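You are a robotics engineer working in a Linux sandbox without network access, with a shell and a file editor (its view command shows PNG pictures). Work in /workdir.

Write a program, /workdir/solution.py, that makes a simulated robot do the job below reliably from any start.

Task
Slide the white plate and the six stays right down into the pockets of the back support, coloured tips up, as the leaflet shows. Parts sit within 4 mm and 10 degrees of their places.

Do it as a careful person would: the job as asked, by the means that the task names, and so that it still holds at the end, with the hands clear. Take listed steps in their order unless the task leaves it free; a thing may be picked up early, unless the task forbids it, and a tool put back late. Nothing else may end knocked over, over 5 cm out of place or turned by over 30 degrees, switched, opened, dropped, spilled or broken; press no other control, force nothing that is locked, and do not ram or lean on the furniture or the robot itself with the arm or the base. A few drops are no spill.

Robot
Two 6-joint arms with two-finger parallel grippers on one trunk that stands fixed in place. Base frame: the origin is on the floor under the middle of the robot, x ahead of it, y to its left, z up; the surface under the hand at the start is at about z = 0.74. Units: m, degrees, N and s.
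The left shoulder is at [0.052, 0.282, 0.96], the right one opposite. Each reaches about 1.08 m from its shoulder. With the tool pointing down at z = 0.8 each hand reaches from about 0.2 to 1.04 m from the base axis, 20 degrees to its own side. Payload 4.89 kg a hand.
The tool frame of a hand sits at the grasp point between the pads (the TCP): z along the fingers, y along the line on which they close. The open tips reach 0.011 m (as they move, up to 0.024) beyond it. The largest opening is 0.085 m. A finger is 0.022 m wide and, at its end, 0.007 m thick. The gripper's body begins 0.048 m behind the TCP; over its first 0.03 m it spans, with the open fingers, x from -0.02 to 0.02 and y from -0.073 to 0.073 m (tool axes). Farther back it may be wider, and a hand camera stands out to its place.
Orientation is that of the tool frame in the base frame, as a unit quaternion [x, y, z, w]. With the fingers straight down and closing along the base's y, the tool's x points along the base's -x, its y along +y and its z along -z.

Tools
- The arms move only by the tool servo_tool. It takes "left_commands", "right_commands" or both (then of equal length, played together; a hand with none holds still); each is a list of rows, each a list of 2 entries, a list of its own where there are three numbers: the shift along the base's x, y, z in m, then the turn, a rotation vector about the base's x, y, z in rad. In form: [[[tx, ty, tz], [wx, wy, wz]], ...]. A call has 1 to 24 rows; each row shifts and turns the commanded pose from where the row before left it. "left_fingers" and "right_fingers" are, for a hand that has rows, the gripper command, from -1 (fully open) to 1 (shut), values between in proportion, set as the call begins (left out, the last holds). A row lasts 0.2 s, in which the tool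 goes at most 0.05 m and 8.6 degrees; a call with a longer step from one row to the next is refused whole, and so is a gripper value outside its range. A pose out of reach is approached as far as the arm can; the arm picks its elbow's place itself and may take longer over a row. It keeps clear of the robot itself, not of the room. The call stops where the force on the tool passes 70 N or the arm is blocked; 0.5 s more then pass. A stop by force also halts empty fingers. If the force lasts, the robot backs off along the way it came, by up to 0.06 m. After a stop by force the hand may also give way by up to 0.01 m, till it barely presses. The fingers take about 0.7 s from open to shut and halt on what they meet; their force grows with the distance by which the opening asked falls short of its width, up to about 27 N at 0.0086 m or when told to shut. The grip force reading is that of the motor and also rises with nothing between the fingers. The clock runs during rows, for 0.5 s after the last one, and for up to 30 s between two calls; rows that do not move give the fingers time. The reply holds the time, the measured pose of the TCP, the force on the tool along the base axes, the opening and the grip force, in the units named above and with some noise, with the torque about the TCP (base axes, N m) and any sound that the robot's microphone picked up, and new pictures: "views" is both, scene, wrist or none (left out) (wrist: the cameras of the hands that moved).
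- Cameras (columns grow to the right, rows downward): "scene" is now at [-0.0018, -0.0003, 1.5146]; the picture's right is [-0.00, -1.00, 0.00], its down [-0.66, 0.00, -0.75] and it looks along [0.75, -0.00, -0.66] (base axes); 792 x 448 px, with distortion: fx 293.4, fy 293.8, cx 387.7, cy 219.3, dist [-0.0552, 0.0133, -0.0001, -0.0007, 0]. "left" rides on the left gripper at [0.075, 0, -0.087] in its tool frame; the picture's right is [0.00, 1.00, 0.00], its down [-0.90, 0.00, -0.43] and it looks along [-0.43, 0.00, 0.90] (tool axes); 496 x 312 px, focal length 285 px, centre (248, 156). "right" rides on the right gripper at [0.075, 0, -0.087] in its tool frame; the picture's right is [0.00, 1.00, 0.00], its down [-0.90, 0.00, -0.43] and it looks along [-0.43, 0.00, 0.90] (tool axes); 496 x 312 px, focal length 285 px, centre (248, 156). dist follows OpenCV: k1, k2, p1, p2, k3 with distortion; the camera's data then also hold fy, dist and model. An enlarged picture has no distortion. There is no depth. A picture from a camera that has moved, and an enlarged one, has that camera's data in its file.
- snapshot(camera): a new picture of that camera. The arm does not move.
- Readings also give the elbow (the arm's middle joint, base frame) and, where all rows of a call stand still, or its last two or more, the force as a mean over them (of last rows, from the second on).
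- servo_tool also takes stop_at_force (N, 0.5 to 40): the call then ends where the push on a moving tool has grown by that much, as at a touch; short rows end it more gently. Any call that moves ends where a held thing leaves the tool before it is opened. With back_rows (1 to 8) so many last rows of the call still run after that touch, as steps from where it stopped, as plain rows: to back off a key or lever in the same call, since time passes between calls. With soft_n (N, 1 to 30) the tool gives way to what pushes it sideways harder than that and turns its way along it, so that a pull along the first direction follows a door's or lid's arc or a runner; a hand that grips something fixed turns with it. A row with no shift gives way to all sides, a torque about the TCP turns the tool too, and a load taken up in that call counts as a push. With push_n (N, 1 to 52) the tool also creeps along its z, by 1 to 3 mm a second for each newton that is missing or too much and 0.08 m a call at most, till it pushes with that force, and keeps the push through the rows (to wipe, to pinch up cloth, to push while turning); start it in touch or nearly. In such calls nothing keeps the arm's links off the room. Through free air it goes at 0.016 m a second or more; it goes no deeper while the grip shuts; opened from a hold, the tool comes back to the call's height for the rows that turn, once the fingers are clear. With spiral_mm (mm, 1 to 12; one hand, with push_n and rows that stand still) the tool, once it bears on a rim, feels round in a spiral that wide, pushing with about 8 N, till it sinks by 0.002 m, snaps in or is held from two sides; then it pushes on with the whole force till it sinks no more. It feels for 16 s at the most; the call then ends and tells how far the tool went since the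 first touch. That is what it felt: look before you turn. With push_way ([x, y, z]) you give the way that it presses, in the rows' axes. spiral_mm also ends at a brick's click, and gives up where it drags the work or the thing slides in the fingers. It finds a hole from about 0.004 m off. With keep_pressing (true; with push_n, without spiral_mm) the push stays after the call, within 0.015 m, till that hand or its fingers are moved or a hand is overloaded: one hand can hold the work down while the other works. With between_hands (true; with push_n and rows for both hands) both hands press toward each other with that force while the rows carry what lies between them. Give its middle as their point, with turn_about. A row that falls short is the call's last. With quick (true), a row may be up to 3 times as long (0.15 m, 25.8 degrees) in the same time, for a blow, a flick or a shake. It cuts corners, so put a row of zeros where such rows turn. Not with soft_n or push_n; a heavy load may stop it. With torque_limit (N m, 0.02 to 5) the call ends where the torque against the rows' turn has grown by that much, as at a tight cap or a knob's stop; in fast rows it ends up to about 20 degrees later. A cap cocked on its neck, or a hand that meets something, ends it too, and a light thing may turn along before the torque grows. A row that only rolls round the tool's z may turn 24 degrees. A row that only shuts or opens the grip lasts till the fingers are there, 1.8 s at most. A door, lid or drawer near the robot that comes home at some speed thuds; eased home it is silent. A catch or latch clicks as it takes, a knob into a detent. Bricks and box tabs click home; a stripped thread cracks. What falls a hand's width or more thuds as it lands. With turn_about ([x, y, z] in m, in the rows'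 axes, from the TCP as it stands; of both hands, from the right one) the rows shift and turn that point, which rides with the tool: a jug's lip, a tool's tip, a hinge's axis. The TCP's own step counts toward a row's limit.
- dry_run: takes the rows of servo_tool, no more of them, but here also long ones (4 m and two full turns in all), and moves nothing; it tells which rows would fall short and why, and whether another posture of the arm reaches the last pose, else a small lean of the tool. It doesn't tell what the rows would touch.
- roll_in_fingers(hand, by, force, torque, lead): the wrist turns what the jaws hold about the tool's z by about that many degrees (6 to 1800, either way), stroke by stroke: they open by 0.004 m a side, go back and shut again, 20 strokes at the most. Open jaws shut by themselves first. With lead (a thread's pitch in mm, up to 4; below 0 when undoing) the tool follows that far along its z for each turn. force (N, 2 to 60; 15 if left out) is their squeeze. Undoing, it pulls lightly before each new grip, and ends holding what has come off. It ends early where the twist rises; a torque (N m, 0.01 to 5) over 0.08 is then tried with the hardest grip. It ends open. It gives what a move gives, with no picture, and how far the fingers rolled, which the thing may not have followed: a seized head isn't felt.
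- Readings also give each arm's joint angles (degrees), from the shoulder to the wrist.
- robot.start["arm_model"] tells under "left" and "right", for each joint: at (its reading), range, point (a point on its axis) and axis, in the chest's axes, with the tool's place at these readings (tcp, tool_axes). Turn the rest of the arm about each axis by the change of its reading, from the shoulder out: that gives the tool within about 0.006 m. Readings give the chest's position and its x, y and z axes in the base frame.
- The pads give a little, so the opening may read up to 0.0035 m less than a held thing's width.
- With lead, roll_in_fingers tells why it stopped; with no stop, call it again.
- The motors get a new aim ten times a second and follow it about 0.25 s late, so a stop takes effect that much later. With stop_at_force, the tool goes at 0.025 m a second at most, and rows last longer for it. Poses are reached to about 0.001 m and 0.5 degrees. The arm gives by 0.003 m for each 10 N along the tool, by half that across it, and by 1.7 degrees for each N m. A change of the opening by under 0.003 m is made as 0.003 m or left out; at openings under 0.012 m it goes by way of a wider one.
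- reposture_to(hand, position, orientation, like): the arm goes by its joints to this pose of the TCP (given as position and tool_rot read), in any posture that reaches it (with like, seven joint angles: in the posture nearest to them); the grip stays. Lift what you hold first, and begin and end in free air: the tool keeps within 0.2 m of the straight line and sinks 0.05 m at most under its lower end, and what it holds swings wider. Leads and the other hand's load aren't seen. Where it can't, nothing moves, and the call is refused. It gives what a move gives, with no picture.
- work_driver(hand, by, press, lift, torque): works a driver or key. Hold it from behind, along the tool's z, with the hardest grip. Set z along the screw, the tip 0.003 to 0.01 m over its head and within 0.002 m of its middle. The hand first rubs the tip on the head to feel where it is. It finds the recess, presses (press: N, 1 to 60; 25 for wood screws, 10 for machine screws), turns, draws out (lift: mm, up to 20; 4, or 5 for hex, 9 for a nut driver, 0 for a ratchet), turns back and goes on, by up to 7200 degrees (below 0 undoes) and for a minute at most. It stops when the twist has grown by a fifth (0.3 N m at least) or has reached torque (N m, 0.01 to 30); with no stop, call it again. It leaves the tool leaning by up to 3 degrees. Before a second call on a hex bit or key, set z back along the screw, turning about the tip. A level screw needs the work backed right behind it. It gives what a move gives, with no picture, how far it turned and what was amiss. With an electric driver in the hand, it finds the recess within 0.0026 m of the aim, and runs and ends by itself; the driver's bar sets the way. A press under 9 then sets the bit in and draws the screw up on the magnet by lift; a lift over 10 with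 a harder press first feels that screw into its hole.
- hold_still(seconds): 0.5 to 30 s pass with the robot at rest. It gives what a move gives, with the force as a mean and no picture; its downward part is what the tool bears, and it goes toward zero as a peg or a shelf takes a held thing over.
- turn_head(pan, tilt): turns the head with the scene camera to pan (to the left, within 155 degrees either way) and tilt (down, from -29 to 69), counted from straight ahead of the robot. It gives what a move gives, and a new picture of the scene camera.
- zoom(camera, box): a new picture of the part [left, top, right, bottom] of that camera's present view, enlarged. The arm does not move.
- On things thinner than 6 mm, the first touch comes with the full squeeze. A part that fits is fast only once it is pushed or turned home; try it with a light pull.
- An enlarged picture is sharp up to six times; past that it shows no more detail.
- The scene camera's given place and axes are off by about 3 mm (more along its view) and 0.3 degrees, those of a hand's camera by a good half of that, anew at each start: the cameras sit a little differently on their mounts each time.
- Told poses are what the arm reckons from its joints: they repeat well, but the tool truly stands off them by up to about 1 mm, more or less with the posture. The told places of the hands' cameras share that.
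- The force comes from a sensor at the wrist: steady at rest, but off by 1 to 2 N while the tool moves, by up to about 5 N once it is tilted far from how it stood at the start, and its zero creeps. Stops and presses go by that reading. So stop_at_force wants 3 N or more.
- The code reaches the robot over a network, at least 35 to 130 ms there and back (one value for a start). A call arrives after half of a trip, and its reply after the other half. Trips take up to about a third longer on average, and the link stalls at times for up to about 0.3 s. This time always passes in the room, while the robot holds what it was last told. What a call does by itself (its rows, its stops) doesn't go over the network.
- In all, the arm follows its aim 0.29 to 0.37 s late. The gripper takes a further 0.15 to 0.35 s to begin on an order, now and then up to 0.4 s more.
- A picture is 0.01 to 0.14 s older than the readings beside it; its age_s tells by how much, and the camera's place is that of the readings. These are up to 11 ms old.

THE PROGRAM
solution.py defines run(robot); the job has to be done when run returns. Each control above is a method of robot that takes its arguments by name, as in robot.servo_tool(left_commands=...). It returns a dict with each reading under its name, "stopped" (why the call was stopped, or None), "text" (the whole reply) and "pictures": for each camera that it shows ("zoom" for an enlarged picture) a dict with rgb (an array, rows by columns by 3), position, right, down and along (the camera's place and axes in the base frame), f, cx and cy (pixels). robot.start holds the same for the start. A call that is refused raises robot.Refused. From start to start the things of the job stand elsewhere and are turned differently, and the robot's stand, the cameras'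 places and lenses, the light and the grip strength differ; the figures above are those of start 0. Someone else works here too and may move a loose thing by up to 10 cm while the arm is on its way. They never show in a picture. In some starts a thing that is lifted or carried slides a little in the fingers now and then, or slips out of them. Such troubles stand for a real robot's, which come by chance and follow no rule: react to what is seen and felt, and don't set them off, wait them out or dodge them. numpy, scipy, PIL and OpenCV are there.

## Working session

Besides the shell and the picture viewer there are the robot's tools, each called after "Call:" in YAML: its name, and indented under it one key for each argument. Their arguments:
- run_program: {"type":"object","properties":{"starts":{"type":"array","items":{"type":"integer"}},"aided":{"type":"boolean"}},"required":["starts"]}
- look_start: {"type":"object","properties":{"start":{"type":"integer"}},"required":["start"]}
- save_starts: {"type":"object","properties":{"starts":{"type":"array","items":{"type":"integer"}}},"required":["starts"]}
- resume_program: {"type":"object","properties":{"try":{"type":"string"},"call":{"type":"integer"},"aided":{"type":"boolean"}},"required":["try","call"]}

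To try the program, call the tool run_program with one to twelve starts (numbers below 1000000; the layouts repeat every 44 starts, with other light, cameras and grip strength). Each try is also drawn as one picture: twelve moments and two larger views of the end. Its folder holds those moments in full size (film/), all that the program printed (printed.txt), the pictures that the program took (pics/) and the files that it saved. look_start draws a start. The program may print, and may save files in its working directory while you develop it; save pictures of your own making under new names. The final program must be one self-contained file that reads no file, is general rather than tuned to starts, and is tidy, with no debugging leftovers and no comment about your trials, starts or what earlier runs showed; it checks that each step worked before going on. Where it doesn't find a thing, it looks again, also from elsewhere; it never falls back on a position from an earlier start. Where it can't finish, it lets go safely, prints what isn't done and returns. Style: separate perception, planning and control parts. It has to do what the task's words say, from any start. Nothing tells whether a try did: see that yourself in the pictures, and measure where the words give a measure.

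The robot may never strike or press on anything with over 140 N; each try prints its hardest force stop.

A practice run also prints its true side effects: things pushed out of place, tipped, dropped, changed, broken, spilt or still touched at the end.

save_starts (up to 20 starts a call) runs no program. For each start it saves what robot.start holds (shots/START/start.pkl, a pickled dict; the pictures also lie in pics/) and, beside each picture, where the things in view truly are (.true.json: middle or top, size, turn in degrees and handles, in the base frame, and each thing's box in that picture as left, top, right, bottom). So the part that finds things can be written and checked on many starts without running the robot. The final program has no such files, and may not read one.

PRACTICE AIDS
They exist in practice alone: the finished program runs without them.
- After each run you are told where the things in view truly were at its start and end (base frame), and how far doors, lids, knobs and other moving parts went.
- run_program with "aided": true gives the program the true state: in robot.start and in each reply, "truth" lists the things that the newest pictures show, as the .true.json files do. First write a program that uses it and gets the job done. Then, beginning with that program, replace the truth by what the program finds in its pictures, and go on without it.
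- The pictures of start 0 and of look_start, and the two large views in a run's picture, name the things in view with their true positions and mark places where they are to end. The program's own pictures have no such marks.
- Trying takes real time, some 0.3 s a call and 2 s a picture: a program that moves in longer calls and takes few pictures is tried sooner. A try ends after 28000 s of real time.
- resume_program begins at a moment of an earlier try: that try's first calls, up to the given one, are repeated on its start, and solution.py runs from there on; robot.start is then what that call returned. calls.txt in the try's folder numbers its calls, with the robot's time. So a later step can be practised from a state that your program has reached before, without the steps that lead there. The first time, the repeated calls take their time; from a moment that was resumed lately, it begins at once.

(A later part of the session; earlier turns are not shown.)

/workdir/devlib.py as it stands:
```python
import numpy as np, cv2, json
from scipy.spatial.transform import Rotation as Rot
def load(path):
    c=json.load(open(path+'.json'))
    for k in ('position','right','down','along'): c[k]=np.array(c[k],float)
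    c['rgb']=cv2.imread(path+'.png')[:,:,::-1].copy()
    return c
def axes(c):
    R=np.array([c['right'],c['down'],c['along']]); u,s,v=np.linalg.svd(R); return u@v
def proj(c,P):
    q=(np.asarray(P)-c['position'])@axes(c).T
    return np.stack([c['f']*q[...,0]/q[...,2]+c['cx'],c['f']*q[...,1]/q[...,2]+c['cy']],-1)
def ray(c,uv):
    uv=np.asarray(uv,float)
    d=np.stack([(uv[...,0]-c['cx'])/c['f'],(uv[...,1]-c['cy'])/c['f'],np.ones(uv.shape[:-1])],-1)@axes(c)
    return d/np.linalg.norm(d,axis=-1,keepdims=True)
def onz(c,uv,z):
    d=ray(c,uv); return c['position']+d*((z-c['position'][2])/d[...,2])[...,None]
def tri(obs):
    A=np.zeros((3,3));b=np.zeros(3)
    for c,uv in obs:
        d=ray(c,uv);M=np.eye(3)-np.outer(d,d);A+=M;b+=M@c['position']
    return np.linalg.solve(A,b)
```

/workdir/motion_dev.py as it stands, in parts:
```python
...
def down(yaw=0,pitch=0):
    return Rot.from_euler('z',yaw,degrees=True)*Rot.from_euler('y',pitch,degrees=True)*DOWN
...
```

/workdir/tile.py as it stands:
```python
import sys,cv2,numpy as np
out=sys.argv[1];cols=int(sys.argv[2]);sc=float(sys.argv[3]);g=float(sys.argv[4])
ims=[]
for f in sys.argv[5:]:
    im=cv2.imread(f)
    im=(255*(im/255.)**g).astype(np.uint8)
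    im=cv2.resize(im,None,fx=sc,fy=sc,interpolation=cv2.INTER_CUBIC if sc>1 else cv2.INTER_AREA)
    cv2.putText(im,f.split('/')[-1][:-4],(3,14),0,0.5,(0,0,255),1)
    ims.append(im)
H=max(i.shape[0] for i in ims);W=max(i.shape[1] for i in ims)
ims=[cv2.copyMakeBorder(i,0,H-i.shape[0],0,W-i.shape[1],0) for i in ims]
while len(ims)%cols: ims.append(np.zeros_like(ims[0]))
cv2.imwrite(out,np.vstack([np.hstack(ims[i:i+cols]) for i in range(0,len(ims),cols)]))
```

View /workdir/v/a.png

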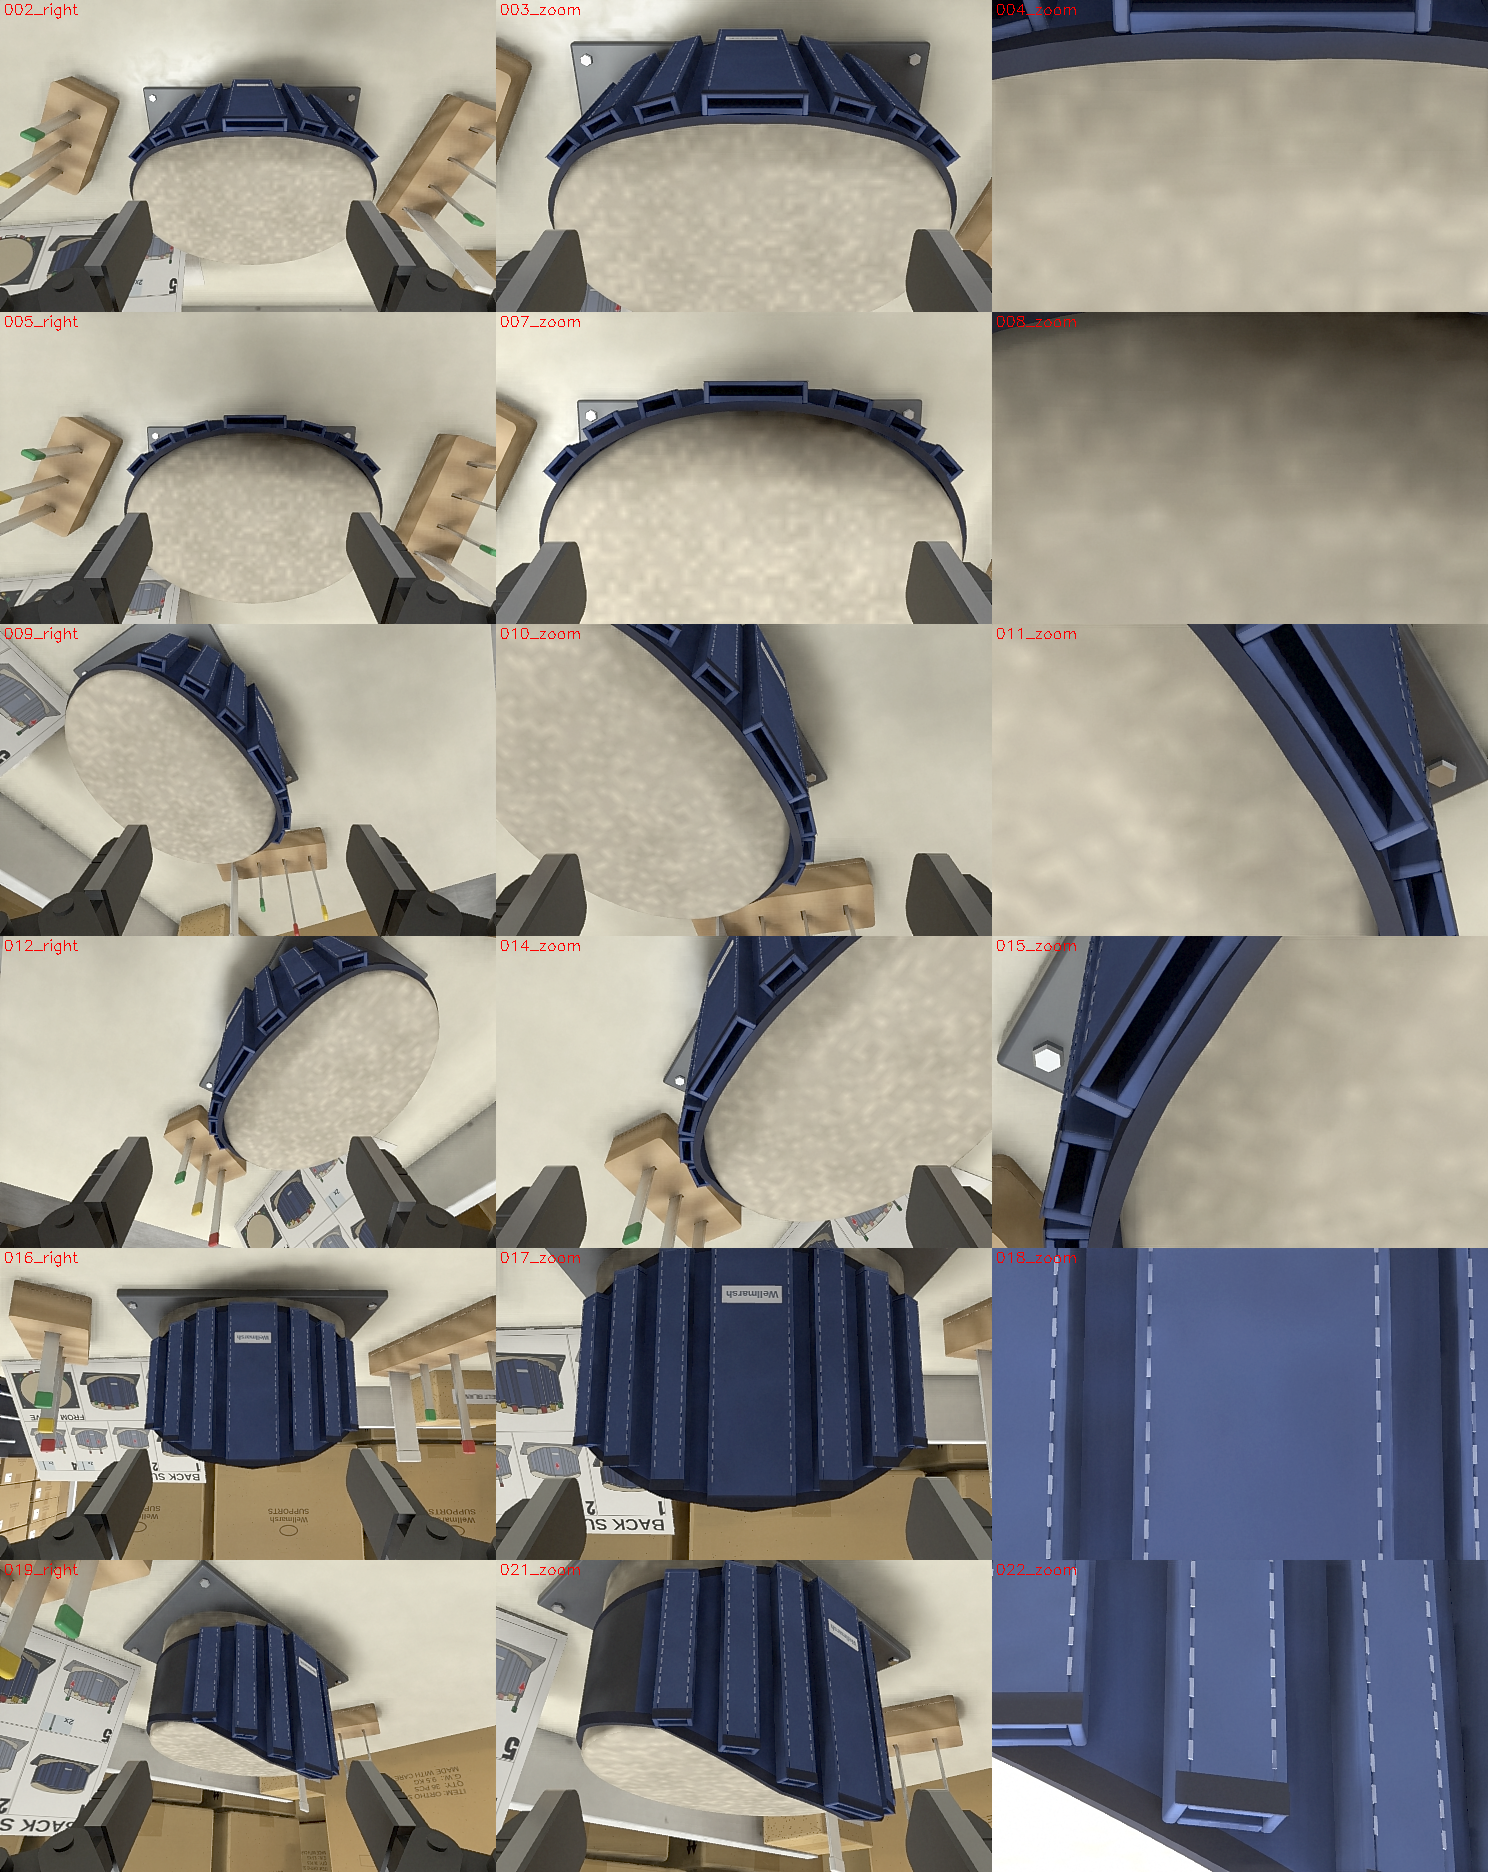

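```bash
cd /workdir; python3 -c "
from devlib import *
np.set_printoptions(precision=4,suppress=True)
P='runs/004_start0/pics/'
a=load(P+'003_zoom');b=load(P+'007_zoom');c=load(P+'021_zoom')
A=[(67,149),(105,122),(161,106),(259,103),(357,106),(411,122),(448,149)]
B=[(65,151),(107,115),(163,90),(260,80),(355,90),(410,115),(448,151)]
C=[(176,162),(243,190),(301,223),(359,252)]
for i in range(7):
    o=[(a,A[i]),(b,B[i])]+([(c,C[i])] if i<4 else [])
    X=tri(o);print(X,[proj(k,X)-u for k,u in o])
print(tri([(a,(90,60)),(b,(95,103))]),tri([(a,(419,60)),(b,(414,102))]))
"
cat > kin_dev.py <<'E'
import numpy as np,pickle
from scipy.spatial.transform import Rotation as Rot
class Kin:
    def __init__(s,start,side):
        m=start['arm_model'][side];k=[0,1,3,4,5,6]
        C=np.array(start['chest axes']).T;o=np.array(start['chest position'])
        s.at=np.radians(np.array(m['at'])[k]);s.range=np.radians(np.array(m['range'])[k])
        s.point=np.array(m['point'])[k]@C.T+o;ax=np.array(m['axis'])[k]@C.T;s.axis=ax/np.linalg.norm(ax,axis=1)[:,None]
        s.tcp=C@m['tcp']+o;s.R=Rot.from_matrix(C@np.array(m['tool_axes']).T).as_matrix()
    def fk(s,q):
        R=np.eye(3);t=np.zeros(3);pts=[];axs=[]
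        Rs=Rot.from_rotvec(s.axis*(q-s.at)[:,None]).as_matrix()
        for i in range(6):
            pts.append(R@s.point[i]+t);axs.append(R@s.axis[i])
            t=R@(s.point[i]-Rs[i]@s.point[i])+t;R=R@Rs[i]
        return R@s.tcp+t,R@s.R,np.array(pts),np.array(axs)
    def ik(s,p,R,q):
        q=q.copy()
        for it in range(60):
            x,M,pts,axs=s.fk(q)
            e=np.r_[p-x,0.3*Rot.from_matrix(R@M.T).as_rotvec()]
            if np.linalg.norm(e)<2e-4: return q
            J=np.vstack([np.cross(axs,x-pts).T,0.3*axs.T])
            dq=J.T@np.linalg.solve(J@J.T+1e-4*np.eye(6),e)
            q=np.clip(q+dq*min(1,0.4/np.abs(dq).max()),s.range[:,0],s.range[:,1])
        return None
if __name__=='__main__':
    np.set_printoptions(precision=3,suppress=True)
    from motion_dev import down
    st=pickle.load(open('shots/0/start.pkl','rb'))
    K=Kin(st,'right');print(K.fk(np.radians([24.2,31.5,56.5,88,90,24.2]))[:3],K.fk(np.radians([46.1,23.1,124.6,192.2,126,30.8]))[0])
    K=Kin(st,'left')
    for p in [(0.99,0.317,0.99),(0.93,0.29,0.99),(0.68,0,1.16),(0.76,-0.05,1.16),(0.8,-0.1,1.16)]:
        for pitch in (0,-10,-20,-30,-45,-60):
            q=K.ik(np.array(p),down(0,pitch).as_matrix(),K.at);print(p,pitch,None if q is None else np.degrees(q).round())
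E
python3 kin_dev.py
```

```text
[ 0.7057 -0.1202  0.9088] [array([-0.4933,  0.6952]), array([-0.0973,  0.0856]), array([ 0.8796, -0.5041])]
[ 0.6812 -0.0879  0.9251] [array([0.248 , 1.0212]), array([-0.2985, -0.7425]), array([ 0.1879, -0.3347])]
[ 0.6661 -0.0517  0.9411] [array([-0.3365,  1.7924]), array([-0.1446, -0.7164]), array([ 0.8773, -0.6316])]
[0.6604 0.0012 0.9515] [array([0.2899, 1.0224]), array([-0.0997, -1.1139]), array([-0.2111, -0.2435])]
[0.6667 0.055  0.9367] [array([-0.3694, -0.0099]), array([ 0.3628, -0.0146])]
[0.682  0.0918 0.9215] [array([-0.1538, -0.0072]), array([ 0.1529, -0.0065])]
[0.7061 0.123  0.9071] [array([-1.1336, -0.067 ]), array([ 1.1458, -0.0433])]
[ 0.6847 -0.147   0.7603] [0.6836 0.1488 0.7651]
(array([ 0.656, -0.006,  1.094]), array([[-1.,  0.,  0.],
       [ 0.,  1., -0.],
       [-0., -0., -1.]]), array([[ 0.06 , -0.42 ,  0.96 ],
       [ 0.003, -0.294,  0.96 ],
       [ 0.259, -0.323,  1.322],
       [ 0.617, -0.162,  1.336],
       [ 0.565, -0.046,  1.336],
       [ 0.656, -0.005,  1.236]])) [ 0.471 -0.005  0.95 ]
(0.99, 0.317, 0.99) 0 None
(0.99, 0.317, 0.99) -10 None
(0.99, 0.317, 0.99) -20 [ -2.  57.  34. 111.  89.  -2.]
(0.99, 0.317, 0.99) -30 [ -2.  52.  49. 131.  89.  -2.]
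(0.99, 0.317, 0.99) -45 [ -2.  49.  63. 157.  88.  -2.]
(0.99, 0.317, 0.99) -60 [ -3.  51.  70. 181.  88.  -1.]
(0.93, 0.29, 0.99) 0 [-0. 68.  6. 74. 90. -0.]
(0.93, 0.29, 0.99) -10 [ -0.  52.  39. 101.  90.  -0.]
(0.93, 0.29, 0.99) -20 [ -0.  46.  54. 120.  90.  -0.]
(0.93, 0.29, 0.99) -30 [ -0.  43.  65. 138.  90.  -0.]
(0.93, 0.29, 0.99) -45 [ -0.  42.  77. 164.  90.  -0.]
(0.93, 0.29, 0.99) -60 [ -0.  45.  83. 187.  90.  -0.]
(0.68, 0, 1.16) 0 [24. 38. 37. 74. 90. 24.]
(0.68, 0, 1.16) -10 [25. 30. 51. 91. 94. 25.]
(0.68, 0, 1.16) -20 [ 27.  25.  63. 106.  99.  25.]
(0.68, 0, 1.16) -30 [ 28.  22.  73. 121. 104.  25.]
(0.68, 0, 1.16) -45 [ 30.  20.  84. 145. 111.  23.]
(0.68, 0, 1.16) -60 [ 32.  22.  92. 169. 118.  18.]
(0.76, -0.05, 1.16) 0 None
(0.76, -0.05, 1.16) -10 [26. 57.  5. 70. 94. 26.]
(0.76, -0.05, 1.16) -20 [27. 42. 36. 96. 99. 26.]
(0.76, -0.05, 1.16) -30 [ 29.  37.  50. 114. 104.  25.]
(0.76, -0.05, 1.16) -45 [ 31.  33.  65. 138. 111.  23.]
(0.76, -0.05, 1.16) -60 [ 32.  34.  74. 163. 118.  18.]
(0.8, -0.1, 1.16) 0 None
(0.8, -0.1, 1.16) -10 None
(0.8, -0.1, 1.16) -20 None
(0.8, -0.1, 1.16) -30 [ 30.  50.  26. 103. 105.  27.]
(0.8, -0.1, 1.16) -45 [ 32.  43.  47. 131. 112.  24.]
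(0.8, -0.1, 1.16) -60 [ 34.  43.  58. 156. 119.  19.]
```

```bash
cd /workdir; cat > motion_dev.py <<'E'
import numpy as np, cv2
from scipy.spatial.transform import Rotation as Rot
np.set_printoptions(precision=4,suppress=True,linewidth=200)
class Arm:
    def __init__(s,robot,side):
        s.robot=robot;s.side=side;s.read(robot.start)
    def read(s,r):
        s.last=r
        s.p=np.array(r[s.side+'_position']);s.R=Rot.from_quat(r[s.side+'_tool_rot'])
        s.f=np.array(r[s.side+'_force']);s.t=np.array(r[s.side+'_torque']);s.gap=r[s.side+'_finger_gap']
    def rows(s,rows,fingers=None,**kw):
        if fingers is not None: kw[s.side+'_fingers']=fingers
        while rows:
            r=s.robot.servo_tool(**{s.side+'_commands':rows[:24]},**kw);rows=rows[24:]
            s.read(r)
            if r['stopped']:
                print('stopped',r['stopped']); return r
        return r
    def go(s,p,R=None,step=0.04,ang=7,still=1,**kw):
        R=s.R if R is None else R
        d=np.array(p)-s.p;w=(R*s.R.inv()).as_rotvec()
        n=max(1,int(np.ceil(max(np.linalg.norm(d)/step,np.degrees(np.linalg.norm(w))/ang))))
        return s.rows([[list(d/n),list(w/n)]]*n+[[[0,0,0],[0,0,0]]]*still,**kw)
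    def grip(s,gap,n=5):
        return s.rows([[[0,0,0],[0,0,0]]]*n,fingers=float(np.clip(1-2*gap/0.085,-1,1)))
    def cam(s):
        R=s.R.as_matrix()
        return dict(position=s.p+R@CAM,right=R[:,1],down=R@np.array([-0.9035,0,-0.4286]),along=R@ALONG,f=284.7,cx=248,cy=156)
    def zoom(s,P,width):
        return zoom_at(s.robot,s.side,s.cam(),P,width,(496,312))
def zoom_at(robot,name,c,P,width,size):
    q=np.array([c['right'],c['down'],c['along']])@(np.array(P)-c['position'])
    u=c['f']*q[0]/q[2]+c['cx'];v=c['f']*q[1]/q[2]+c['cy']
    w=min(size[0],width*c['f']/q[2]);h=w*size[1]/size[0]
    u=np.clip(u,w/2,size[0]-w/2);v=np.clip(v,h/2,size[1]-h/2)
    return robot.zoom(camera=name,box=[int(u-w/2),int(v-h/2),int(u+w/2),int(v+h/2)])
DOWN=Rot.from_quat([0,1,0,0])
def down(yaw=0,pitch=0):
    return Rot.from_euler('z',yaw,degrees=True)*Rot.from_euler('y',pitch,degrees=True)*DOWN
CAM=np.array([0.075,0,-0.087]);ALONG=np.array([-0.4286,0,0.9035])
def view_pose(target,dist,yaw,pitch):
    R=down(yaw,pitch)
    return np.array(target)-R.apply(ALONG)*dist-R.apply(CAM),R
E
cat motion_dev.py > solution.py; cat >> solution.py <<'E'
def run(robot):
    L=Arm(robot,'left');R=Arm(robot,'right')
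    L.go([0.45,0.5,1.18],down())
    M=np.array([[0.7057,-0.1202,0.9088],[0.6812,-0.0879,0.9251],[0.6661,-0.0517,0.9411],[0.6604,0.0012,0.9515],[0.6667,0.055,0.941],[0.682,0.0918,0.925],[0.7061,0.123,0.9088]])
    T=[0.68,0.0,0.93]
    for tgt,dist,yaw,pitch in [(T,0.25,0,15),(T,0.25,0,-25),(T,0.27,50,-10),(T,0.27,-50,-10)]:
        p,q=view_pose(tgt,dist,yaw,pitch)
        r=R.go(p,q)
        print(p,R.p,np.degrees((R.R*q.inv()).as_rotvec()),r['right_joint angles'])
        for i,m in enumerate(M): R.zoom(m,0.09 if i==3 else 0.07)
    # parts on the left rack
    R.go([0.45,-0.3,1.18],down())
    for tgt,dist,yaw,pitch in [([0.8,0.3,0.9],0.3,-19,-25),([0.8,0.3,0.9],0.3,-109,-25)]:
        p,q=view_pose(tgt,dist,yaw,pitch)
        r=L.go(p,q,views='wrist')
        print(p,L.p,np.degrees((L.R*q.inv()).as_rotvec()),r['left_joint angles'])
        for m in [[0.871,0.28,0.94],[0.773,0.313,0.926],[0.773,0.313,0.785],[0.871,0.28,0.785]]: L.zoom(m,0.08)
E
```

```text
(no output)
```

Call:
run_program:
  starts: [0]

```text
start 0: the program ran to its end; ended at 26 s after 44 calls; force stops 0; side effects: none; picture: runs/005_start0/film.png
truly, at the start (base frame, m): lumbar plate middle [0.871, 0.28, 0.849], turned -109.0 degrees; red tipped stay middle [0.773, 0.313, 0.842], turned -109.0 degrees; red tipped stay middle [0.79, -0.307, 0.842], turned -119.0 degrees; yellow tipped stay middle [0.724, 0.329, 0.829], turned -109.0 degrees; yellow tipped stay middle [0.745, -0.282, 0.829], turned -119.0 degrees; green tipped stay middle [0.7, -0.256, 0.815], turned -119.0 degrees; green tipped stay middle [0.823, 0.296, 0.815], turned -109.0 degrees
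truly, at the end (base frame, m): lumbar plate middle [0.871, 0.28, 0.849], turned -109.0 degrees; red tipped stay middle [0.773, 0.313, 0.842], turned -109.0 degrees; red tipped stay middle [0.79, -0.307, 0.842], turned -119.0 degrees; yellow tipped stay middle [0.724, 0.329, 0.829], turned -109.0 degrees; yellow tipped stay middle [0.745, -0.282, 0.829], turned -119.0 degrees; green tipped stay middle [0.7, -0.256, 0.815], turned -119.0 degrees; green tipped stay middle [0.823, 0.296, 0.815], turned -109.0 degrees; long stay holder middle [0.8, 0.304, 0.762], turned -109.0 degrees; belt blanks carton middle [1.07, 0.525, 0.8], turned -92.0 degrees
[0.6849 0.     1.0725] [0.6849 0.0004 1.073 ] [-0.1136 -0.0681  0.0149] [21.9, 47.8, 0.0, 29.5, 63.4, 84.5, 21.2]
[0.5922 0.     1.0423] [ 0.5919 -0.0004  1.0424] [ 0.   -0.07  0.  ] [31.5, 17.3, 0.0, 93.7, 132.8, 102.8, 29.0]
[ 0.6367 -0.0516  1.0775] [ 0.6364 -0.0519  1.0773] [-0.0813  0.466   0.123 ] [19.4, 19.9, 0.0, 78.6, 106.7, 84.8, -30.4]
[0.6367 0.0516 1.0775] [0.6369 0.0523 1.0777] [-0.4401  0.2055  0.0736] [32.3, 35.0, 0.0, 54.2, 90.2, 100.2, 82.1]
[0.6805 0.3411 1.0442] [0.6802 0.3412 1.0443] [-0.0327  0.3132  0.2389] [-9.8, 7.6, 0.0, 105.6, 135.1, 78.4, -26.3]
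[0.8411 0.4195 1.0442] [0.8416 0.4195 1.0445] [-0.0431 -0.2325 -0.1183] [-16.2, 49.7, 0.0, 32.3, 67.1, 69.7, -128.0]
```

```bash
cd /workdir; ls runs/005_start0/pics/*.png | xargs -n1 basename | tr '\n' ' '; F=($(ls runs/005_start0/pics/*_zoom.png)); python3 tile.py v/a.png 4 0.8 0.7 ${F[@]:0:4} ${F[@]:7:4} ${F[@]:14:4} ${F[@]:21:4}; python3 tile.py v/b.png 4 0.8 1 ${F[@]:28:8}
```

```text
000_left.png 000_right.png 000_scene.png 003_zoom.png 004_zoom.png 006_zoom.png 007_zoom.png 008_zoom.png 009_zoom.png 010_zoom.png 012_zoom.png 013_zoom.png 014_zoom.png 015_zoom.png 016_zoom.png 017_zoom.png 018_zoom.png 021_zoom.png 022_zoom.png 023_zoom.png 024_zoom.png 025_zoom.png 026_zoom.png 027_zoom.png 029_zoom.png 030_zoom.png 031_zoom.png 032_zoom.png 033_zoom.png 035_zoom.png 036_zoom.png 038_left.png 040_zoom.png 041_zoom.png 042_zoom.png 043_zoom.png 044_left.png 045_zoom.png 046_zoom.png 047_zoom.png 048_zoom.png 
```

View /workdir/v/a.png

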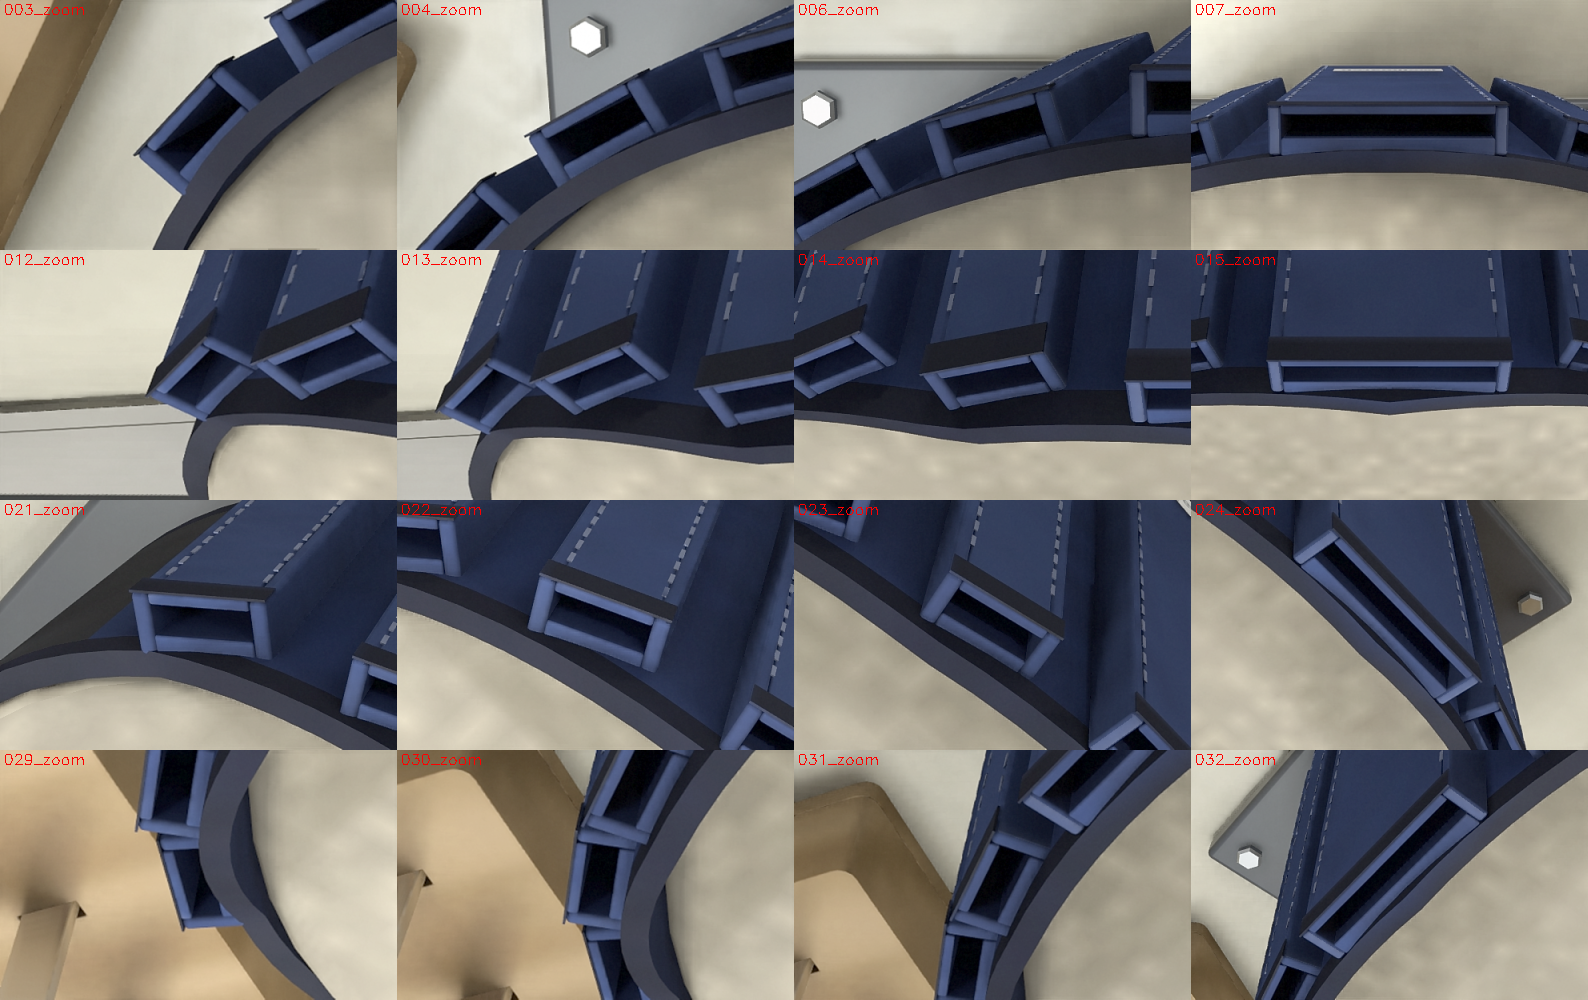

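View /workdir/v/b.png

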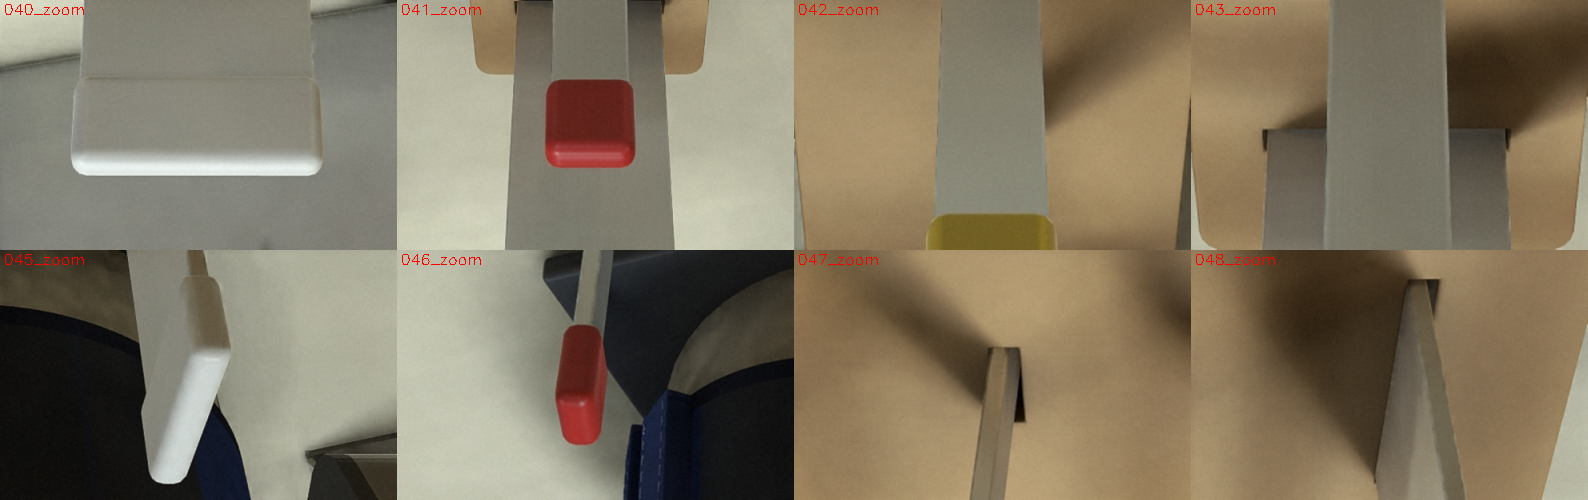

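```bash
cd /workdir; P=runs/005_start0/pics; python3 tile.py v/a.png 2 1.6 0.6 $P/006_zoom.png $P/007_zoom.png $P/021_zoom.png $P/014_zoom.png; cat $P/006_zoom.json
```

```text
{"position": [0.6351, 0.0008, 1.1769], "right": [-0.0004, 1.0, -0.001], "down": [0.9835, 0.0006, 0.1807], "along": [0.1807, -0.001, -0.9835], "f": 1676.0, "cx": 618.9, "cy": 241.4, "age_s": 0.031}
```

View /workdir/v/a.png

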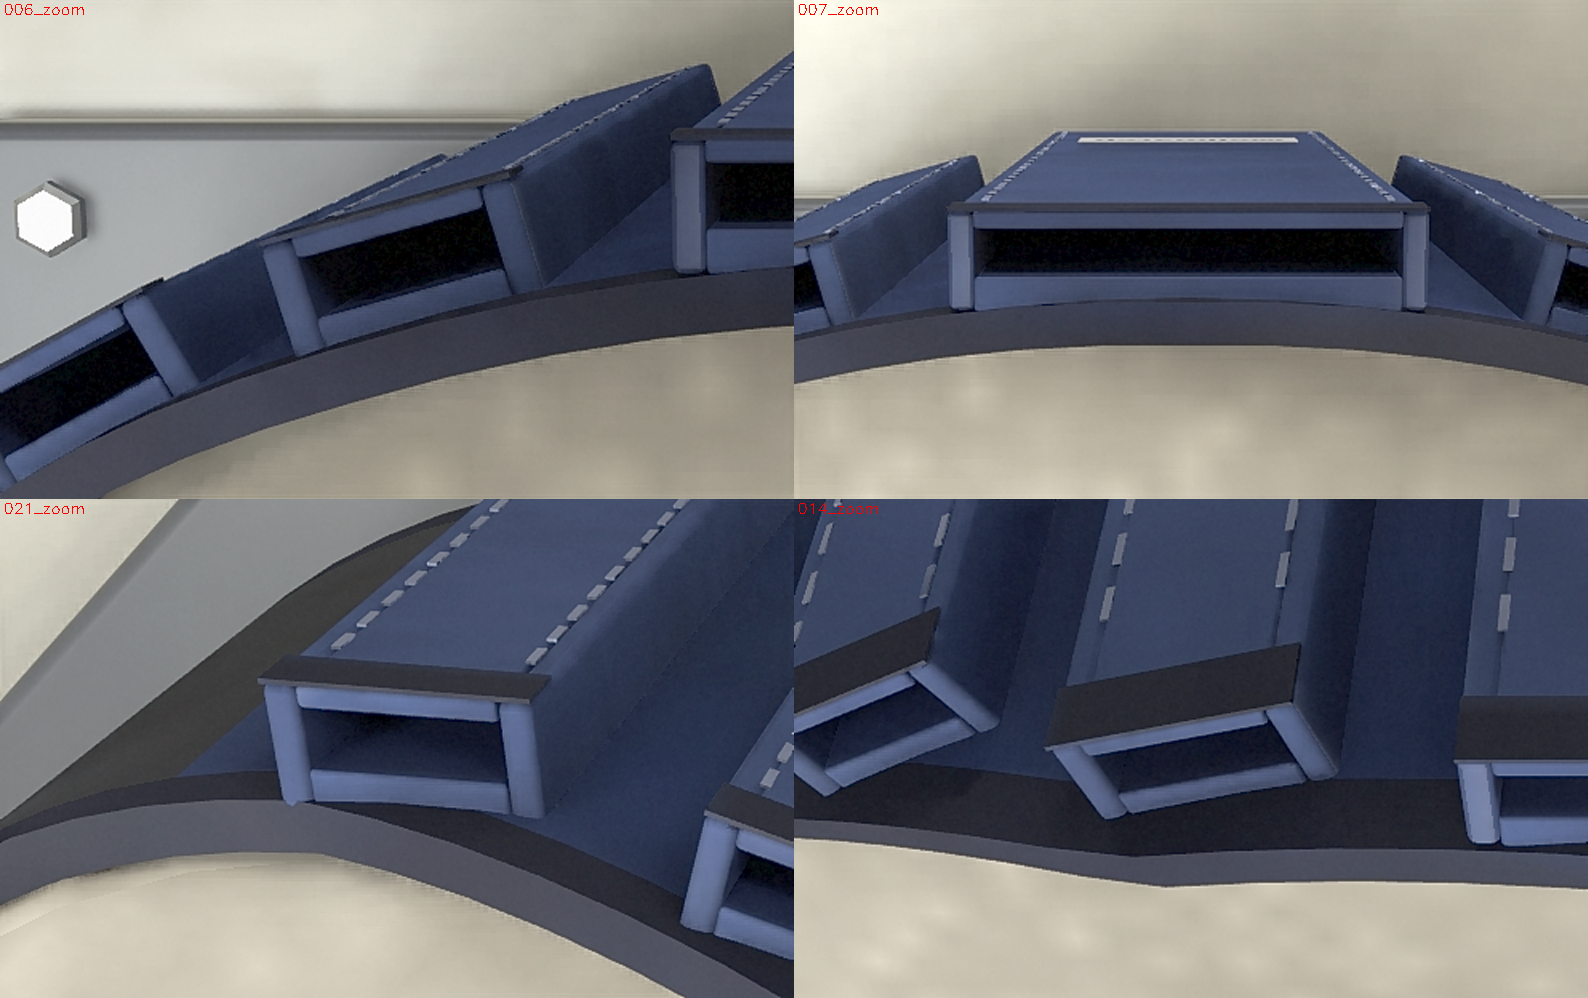

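```bash
cd /workdir; cat > geomfit.py <<'E'
from devlib import *
import glob
from scipy.optimize import least_squares
from scipy.ndimage import map_coordinates, gaussian_filter1d
np.set_printoptions(precision=3,suppress=True,linewidth=200)
def chans(rgb):
    x=rgb.astype(np.float32)
    return [x[...,2], x[...,2]-x[...,0], x[...,0]]
def measure(c,ch,A,B,O,k,rng,ridge=False):
    a=proj(c,A);b=proj(c,B);m=(a+b)/2;t=b-a;L=np.linalg.norm(t);t/=L;n=np.array([-t[1],t[0]])
    if n@(proj(c,(A+B)/2+O*1e-3)-m)<0:n=-n
    s=np.arange(-rng-4,rng+4.01,0.5);l=np.linspace(-L/2,L/2,max(3,int(L)))
    pts=m+s[:,None,None]*n+l[None,:,None]*t-0.5
    H,W=ch[0].shape
    if pts.min()<0 or pts[...,0].max()>W-1 or pts[...,1].max()>H-1: return None
    pr=map_coordinates(ch[k],[pts[...,1],pts[...,0]],order=1).mean(1)
    g=gaussian_filter1d(pr,2,order=1)*2 if not ridge else -gaussian_filter1d(pr,4,order=2)*8
    gg=g[8:-8]*np.exp(-0.5*(s[8:-8]/rng)**2);i=np.argmax(gg)+8
    if g[i]<1.5 or g[i]<g[i-1] or g[i]<g[i+1]: return None
    d=s[i]+0.25*(g[i-1]-g[i+1])/(g[i-1]-2*g[i]+g[i+1])
    return m+d*n,n,g[i]
names=['a','A','bf','bb','nt','nb','zb','ub','uo','us','ns','zi']
D0=np.array([9,25,3,3,5,5.6,8,3.2,3,0,5.2,0.3])
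def edges(i,D):
    a,A,bf,bb,nt,nb,zb,ub,uo,us,ns,zi=D
    h=A if i==3 else a;h0=25 if i==3 else 9
    E=[]
    for s in(-1,1):
        E+=[((s*1,bf,-zi),(s*(h0-2),bf,-zi),(0,1,0),0,0),((s*1,-bb,-zi),(s*(h0-2),-bb,-zi),(0,-1,0),0,0),
            ((s*h,-2,-zi),(s*h,2,-zi),(s,0,0),0,0),
            ((s*1,nt,0),(s*(h0-1),nt,0),(0,-1,0),1,0),((s*1,nb,-zb),(s*(h0-1),nb,-zb),(0,0,-1),1,0),
            ((s*(h+uo),-3,-zi),(s*(h+uo),3,-zi),(-s,0,0),0,0),
            ((s*(h+us),ns,-12),(s*(h+us),ns,-30),(s,0,0),2,1)]
    return E
def world(p,q):
    x,y,z,yaw=p;yaw=np.radians(yaw);n=np.array([-np.cos(yaw),-np.sin(yaw),0]);u=np.array([-np.sin(yaw),np.cos(yaw),0])
    return (np.array([x,y,z])+q[0]*u+q[1]*n+q[2]*np.array([0,0,1]))/1000
def adj(c,e):
    R=axes(c);R2=Rot.from_rotvec(np.radians(e[3:])).as_matrix().T@R
    return dict(c,position=c['position']+R.T@e[:3]/1000,right=R2[0],down=R2[1],along=R2[2])
def run(folder,P0,nv=4):
    F=sorted(glob.glob(folder+'/pics/*_zoom.png'))[:7*nv]
    C=[load(f[:-4]) for f in F];CH=[chans(c['rgb']) for c in C]
    x=np.r_[P0.ravel(),D0,np.zeros(6),np.zeros(3*nv)];x0=x.copy()
    def un(x): return x[:28].reshape(7,4),x[28:40],x[40:46],x[46:].reshape(nv,3)
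    def cams(e,dv):
        out=[]
        for j,c in enumerate(C):
            c=adj(c,e);c['position']=c['position']+dv[j//7]/1000;out.append(c)
        return out
    for rng in(12,8,5,4,3):
        P,D,e,dv=un(x);cs=cams(e,dv);obs=[]
        for j,c in enumerate(cs):
            i=j%7
            nrm=world(P[i],(0,1,0))-world(P[i],(0,0,0));v=c['position']-P[i][:3]/1000
            face=nrm@v/np.linalg.norm(v)*1000
            if face<-0.05: continue
            for k,(A,B,O,ch,rd) in enumerate(edges(i,D)):
                if k%7 in(4,6) and face<0.25: continue
                m=measure(c,CH[j],world(P[i],A),world(P[i],B),(world(P[i],O)-world(P[i],(0,0,0)))*1000,ch,rng,rd)
                if m: obs.append((j,k)+m)
        def res(x):
            P,D,e,dv=un(x);cs=cams(e,dv);E=[edges(i,D) for i in range(7)]
            W=[[world(P[i],(np.array(q[0])+q[1])/2) for q in E[i]] for i in range(7)]
            U=[proj(cs[j],np.array(W[j%7])) for j in range(len(cs))]
            r=[(U[j][k]-m)@n for j,k,m,n,g in obs]
            return np.r_[r,(D-D0)/(0.5 if rng<8 else 0.05),e[:3]/2,e[3:]/0.2,dv.ravel()/0.4,(D[2]-D[3])*30]
        s=least_squares(res,x,loss='soft_l1',f_scale=1,max_nfev=15);x=s.x
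        print(rng,len(obs),np.median(np.abs(s.fun[:len(obs)])))
    P,D,e,dv=un(x);print(P,dict(zip(names,D.round(2).tolist())),e,dv,sep='\n')
    for k in range(7):
        r=[s.fun[i] for i,o in enumerate(obs) if o[1]%7==k];print(k,len(r),np.std(r).round(2),np.median(np.abs(r)).round(2))
    yaw=np.arctan2(-(P[6,0]-P[0,0]+P[5,0]-P[1,0]),P[6,1]-P[0,1]+P[5,1]-P[1,1])
    Q=P.copy();Q[:,:2]=(P[:,:2]-P[3,:2])@Rot.from_euler('z',yaw).as_matrix()[:2,:2];Q[:,3]-=np.degrees(yaw);print(np.degrees(yaw));print(Q)
if __name__=='__main__':
    run('runs/005_start0',np.array([[705.7,-120.2,908.8,-44],[681.2,-87.9,925.1,-28],[666.1,-51.7,941.1,-14.5],[660.4,1.2,951.5,0],[666.7,55,941,14.5],[682,91.3,925,28],[706.1,123,908.8,44]]))
E
time python3 geomfit.py
```

```text
12 84 1.0228115780811846
8 79 0.5712462582453874
5 70 0.19704098298550055
4 68 0.16310998546881356
3 66 0.18080623871862622
[[ 702.832 -120.709  910.146  -44.407]
 [ 677.69   -87.85   922.602  -36.144]
 [ 664.912  -52.414  939.637  -14.37 ]
 [ 658.893    0.652  950.489   -0.173]
 [ 995.843  167.285  966.694   22.791]
 [ 683.334   92.283  922.309   22.729]
 [ 703.026  123.347  907.865   44.963]]
{'a': 8.99, 'A': 24.69, 'bf': 2.83, 'bb': 2.83, 'nt': 4.77, 'nb': 5.15, 'zb': 7.13, 'ub': 3.2, 'uo': 2.62, 'us': -0.02, 'ns': 5.15, 'zi': 0.22}
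[-0.185  0.462 -0.449  0.469 -0.092  0.123]
[[-0.041 -0.008 -0.357]
 [-0.059  0.05  -0.021]
 [ 0.065 -0.07   0.12 ]
 [ 0.035  0.026  0.19 ]]
0 11 0.19 0.16
1 7 0.43 0.23
2 7 0.26 0.26
3 8 0.21 0.16
4 12 0.24 0.17
5 13 0.41 0.4
6 8 0.23 0.12
-0.7885570984868739
[[  45.605 -120.745  910.146  -43.618]
 [  20.013  -88.235  922.602  -35.356]
 [   6.749  -52.979  939.637  -13.581]
 [   0.       0.     950.489    0.615]
 [ 334.625  171.254  966.694   23.58 ]
 [  23.178   91.959  922.309   23.518]
 [  42.441  123.291  907.865   45.752]]
real	0m7.296s
user	0m11.249s
sys	0m0.124s
```

```bash
cd /workdir; sed -i 's/908.8,-44\]/908.8,+44]/; s/925.1,-28\]/925.1,+28]/; s/941.1,-14.5\]/941.1,+14.5]/; s/941,14.5\]/941,-14.5]/; s/925,28\]/925,-28]/; s/123,908.8,44\]/123,908.8,-44]/' geomfit.py; time python3 geomfit.py
```

```text
12 211 0.2314252977626615
8 278 0.2458068200750316
5 247 0.17164376785864527
4 254 0.1717181062817843
3 232 0.15473219917287345
[[ 705.233 -121.293  909.069   45.758]
 [ 680.814  -88.81   924.913   28.509]
 [ 666.235  -52.526  940.86    15.401]
 [ 659.064    0.544  950.79     0.055]
 [ 666.008   53.708  940.901  -15.161]
 [ 680.473   90.032  925.075  -28.272]
 [ 704.551  122.636  909.474  -45.535]]
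{'a': 8.84, 'A': 24.79, 'bf': 2.83, 'bb': 2.82, 'nt': 4.72, 'nb': 5.15, 'zb': 7.06, 'ub': 3.2, 'uo': 2.84, 'us': -0.09, 'ns': 5.16, 'zi': 0.23}
[-0.885 -1.06  -1.258  0.006  0.06  -0.062]
[[-0.065  0.085 -0.123]
 [-0.138 -0.007  0.221]
 [ 0.144 -0.104 -0.155]
 [ 0.06   0.025  0.07 ]]
0 44 0.23 0.13
1 45 0.27 0.13
2 34 0.35 0.21
3 35 0.22 0.13
4 26 0.19 0.13
5 34 0.73 0.31
6 14 0.26 0.21
0.13870103171761905
[[  45.874 -121.949  909.069   45.62 ]
 [  21.534  -89.406  924.913   28.37 ]
 [   7.043  -53.087  940.86    15.262]
 [   0.       0.     950.79    -0.083]
 [   7.073   53.147  940.901  -15.3  ]
 [  21.626   89.435  925.075  -28.411]
 [  45.782  121.981  909.474  -45.674]]
real	0m5.834s
user	0m8.833s
sys	0m0.096s
```

```bash
cd /workdir; python3 -c "
from devlib import *
np.set_printoptions(precision=4,suppress=True)
P='runs/005_start0/pics/'
L=lambda n:load(P+n+'_zoom')
print(tri([(L('040'),np.array((197,163))/0.8),(L('045'),np.array((190,165))/0.8)]))
print(tri([(L('041'),np.array((193,155))/0.8),(L('046'),np.array((183,168))/0.8)]))
print(onz(L('047'),np.array([(1004-794,348-250),(1008-794,421-250)])/0.8,0.785))
"
cat motion_dev.py > solution.py; cat >> solution.py <<'E'
def show(a,tag): print(tag,a.last['time_s'],a.p,a.f,a.t,a.gap,a.last[a.side+'_finger_force'],a.last['stopped'])
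def scene_zoom(robot,P,w):
    c=robot.start['pictures']['scene']
    return zoom_at(robot,'scene',c,P,w,(792,448))
def run(robot):
    L=Arm(robot,'left');R=Arm(robot,'right')
    R.go([0.45,-0.35,1.18],down())
    top=np.array([0.8745,0.2790,0.950])
    q=down(-19,-20);z=q.apply([0,0,1])
    g=top-[0,0,0.016]-z*0.016
    L.go(g-z*0.08,q,fingers=1-2*0.07/0.085);show(L,'pre')
    L.go(g,q,step=0.02,views='wrist');show(L,'at')
    scene_zoom(robot,top,0.2)
    L.grip(0.0);show(L,'grip')
    robot.snapshot(camera='left');scene_zoom(robot,top,0.2)
    for k in range(3):
        L.go(L.p+[0,0,0.02],step=0.01);show(L,'lift')
    L.go([0.6,0.25,1.05],down(0,-20),views='both');show(L,'front')
    tip=L.p-[0,0,0.2]
    L.zoom(tip,0.09);scene_zoom(robot,tip,0.12);scene_zoom(robot,L.p,0.2)
    p,qq=view_pose(L.p-[0,0,0.12],0.35,90,-55)
    R.go(p,qq,views='wrist');R.zoom(tip,0.1);R.zoom(L.p,0.12)
E
```

```text
[0.8673 0.2798 0.9496]
[0.7694 0.3124 0.936 ]
[[0.7761 0.3174 0.785 ]
 [0.77   0.3005 0.785 ]]
```

```bash
cd /workdir; sed -i 's/top=np.array(\[0.8745,0.2790,0.950\])/top=np.array([0.868,0.2805,0.950])/' solution.py
```

```text
(no output)
```

Call:
run_program:
  starts: [0]
  aided: true

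```text
start 0: the program ran to its end; ended at 21 s after 17 calls; force stops 0; side effects: ls stay0 is still touched; picture: runs/006_start0/film.png
truly, at the start (base frame, m): lumbar plate middle [0.871, 0.28, 0.849], turned -109.0 degrees; red tipped stay middle [0.773, 0.313, 0.842], turned -109.0 degrees; red tipped stay middle [0.79, -0.307, 0.842], turned -119.0 degrees; yellow tipped stay middle [0.724, 0.329, 0.829], turned -109.0 degrees; yellow tipped stay middle [0.745, -0.282, 0.829], turned -119.0 degrees; green tipped stay middle [0.7, -0.256, 0.815], turned -119.0 degrees; green tipped stay middle [0.823, 0.296, 0.815], turned -109.0 degrees
truly, at the end (base frame, m): lumbar plate middle [0.611, 0.25, 0.949], turned -90.0 degrees; red tipped stay middle [0.723, 0.321, 0.842], turned -113.0 degrees; yellow tipped stay middle [0.676, 0.34, 0.829], turned -113.0 degrees; green tipped stay middle [0.7, -0.256, 0.815], turned -119.0 degrees; green tipped stay middle [0.772, 0.3, 0.815], turned -113.0 degrees; long stay holder middle [0.751, 0.309, 0.762], turned -113.0 degrees; short stay holder middle [0.747, -0.283, 0.762], turned -119.0 degrees
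pre 4.6 [0.8365 0.2917 1.0239] [ 0.  -0.3 -0.6] [ 0.05 -0.03  0.04] 0.0703 0.1 None
at 6.3 [0.8631 0.282  0.9493] [ 0.1 -0.3 -0.2] [0.06 0.02 0.04] 0.0703 0.1 None
grip 8.8 [0.8631 0.2822 0.9493] [ 0.1 -0.3 -0.4] [0.05 0.02 0.03] 0.0499 27.0 None
lift 10.6 [0.8629 0.2821 0.9694] [ 0.1 -0.7 -1.5] [ 0.07 -0.02  0.03] 0.0499 27.0 None
lift 12.1 [0.863  0.2822 0.9899] [ 0.1 -0.3 -0.9] [0.04 0.01 0.02] 0.0499 27.4 None
lift 13.7 [0.863  0.2822 1.0101] [ 0.5 -0.5 -1.8] [ 0.06  0.02 -0.01] 0.0499 26.6 None
front 16.1 [0.5995 0.2502 1.0496] [ 0.8 -0.3 -1.1] [0.05 0.09 0.02] 0.0499 26.8 None
```

```bash
cd /workdir; ls runs/006_start0/pics/*.png | xargs -n1 basename | tr '\n' ' '; python3 - <<'E'
import cv2,glob,numpy as np
F=[f for f in sorted(glob.glob('runs/006_start0/pics/*.png')) if '000_' not in f]
ims=[]
for f in F:
    im=cv2.resize(cv2.imread(f),(496,312 if 'scene' not in f else 281),interpolation=cv2.INTER_AREA) if cv2.imread(f).shape[1]==496 else cv2.resize(cv2.imread(f),(496,281),interpolation=cv2.INTER_AREA)
    im=cv2.copyMakeBorder(im,0,312-im.shape[0],0,0,0);cv2.putText(im,f.split('/')[-1][:-4],(3,14),0,0.5,(0,0,255),1);ims.append(im)
while len(ims)%3: ims.append(ims[0]*0)
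cv2.imwrite('v/a.png',np.vstack([np.hstack(ims[i:i+3]) for i in range(0,len(ims),3)]))
E
```

```text
000_left.png 000_right.png 000_scene.png 003_left.png 005_zoom.png 007_left.png 008_zoom.png 013_left.png 013_scene.png 014_zoom.png 015_zoom.png 016_zoom.png 017_right.png 018_zoom.png 019_zoom.png 
```

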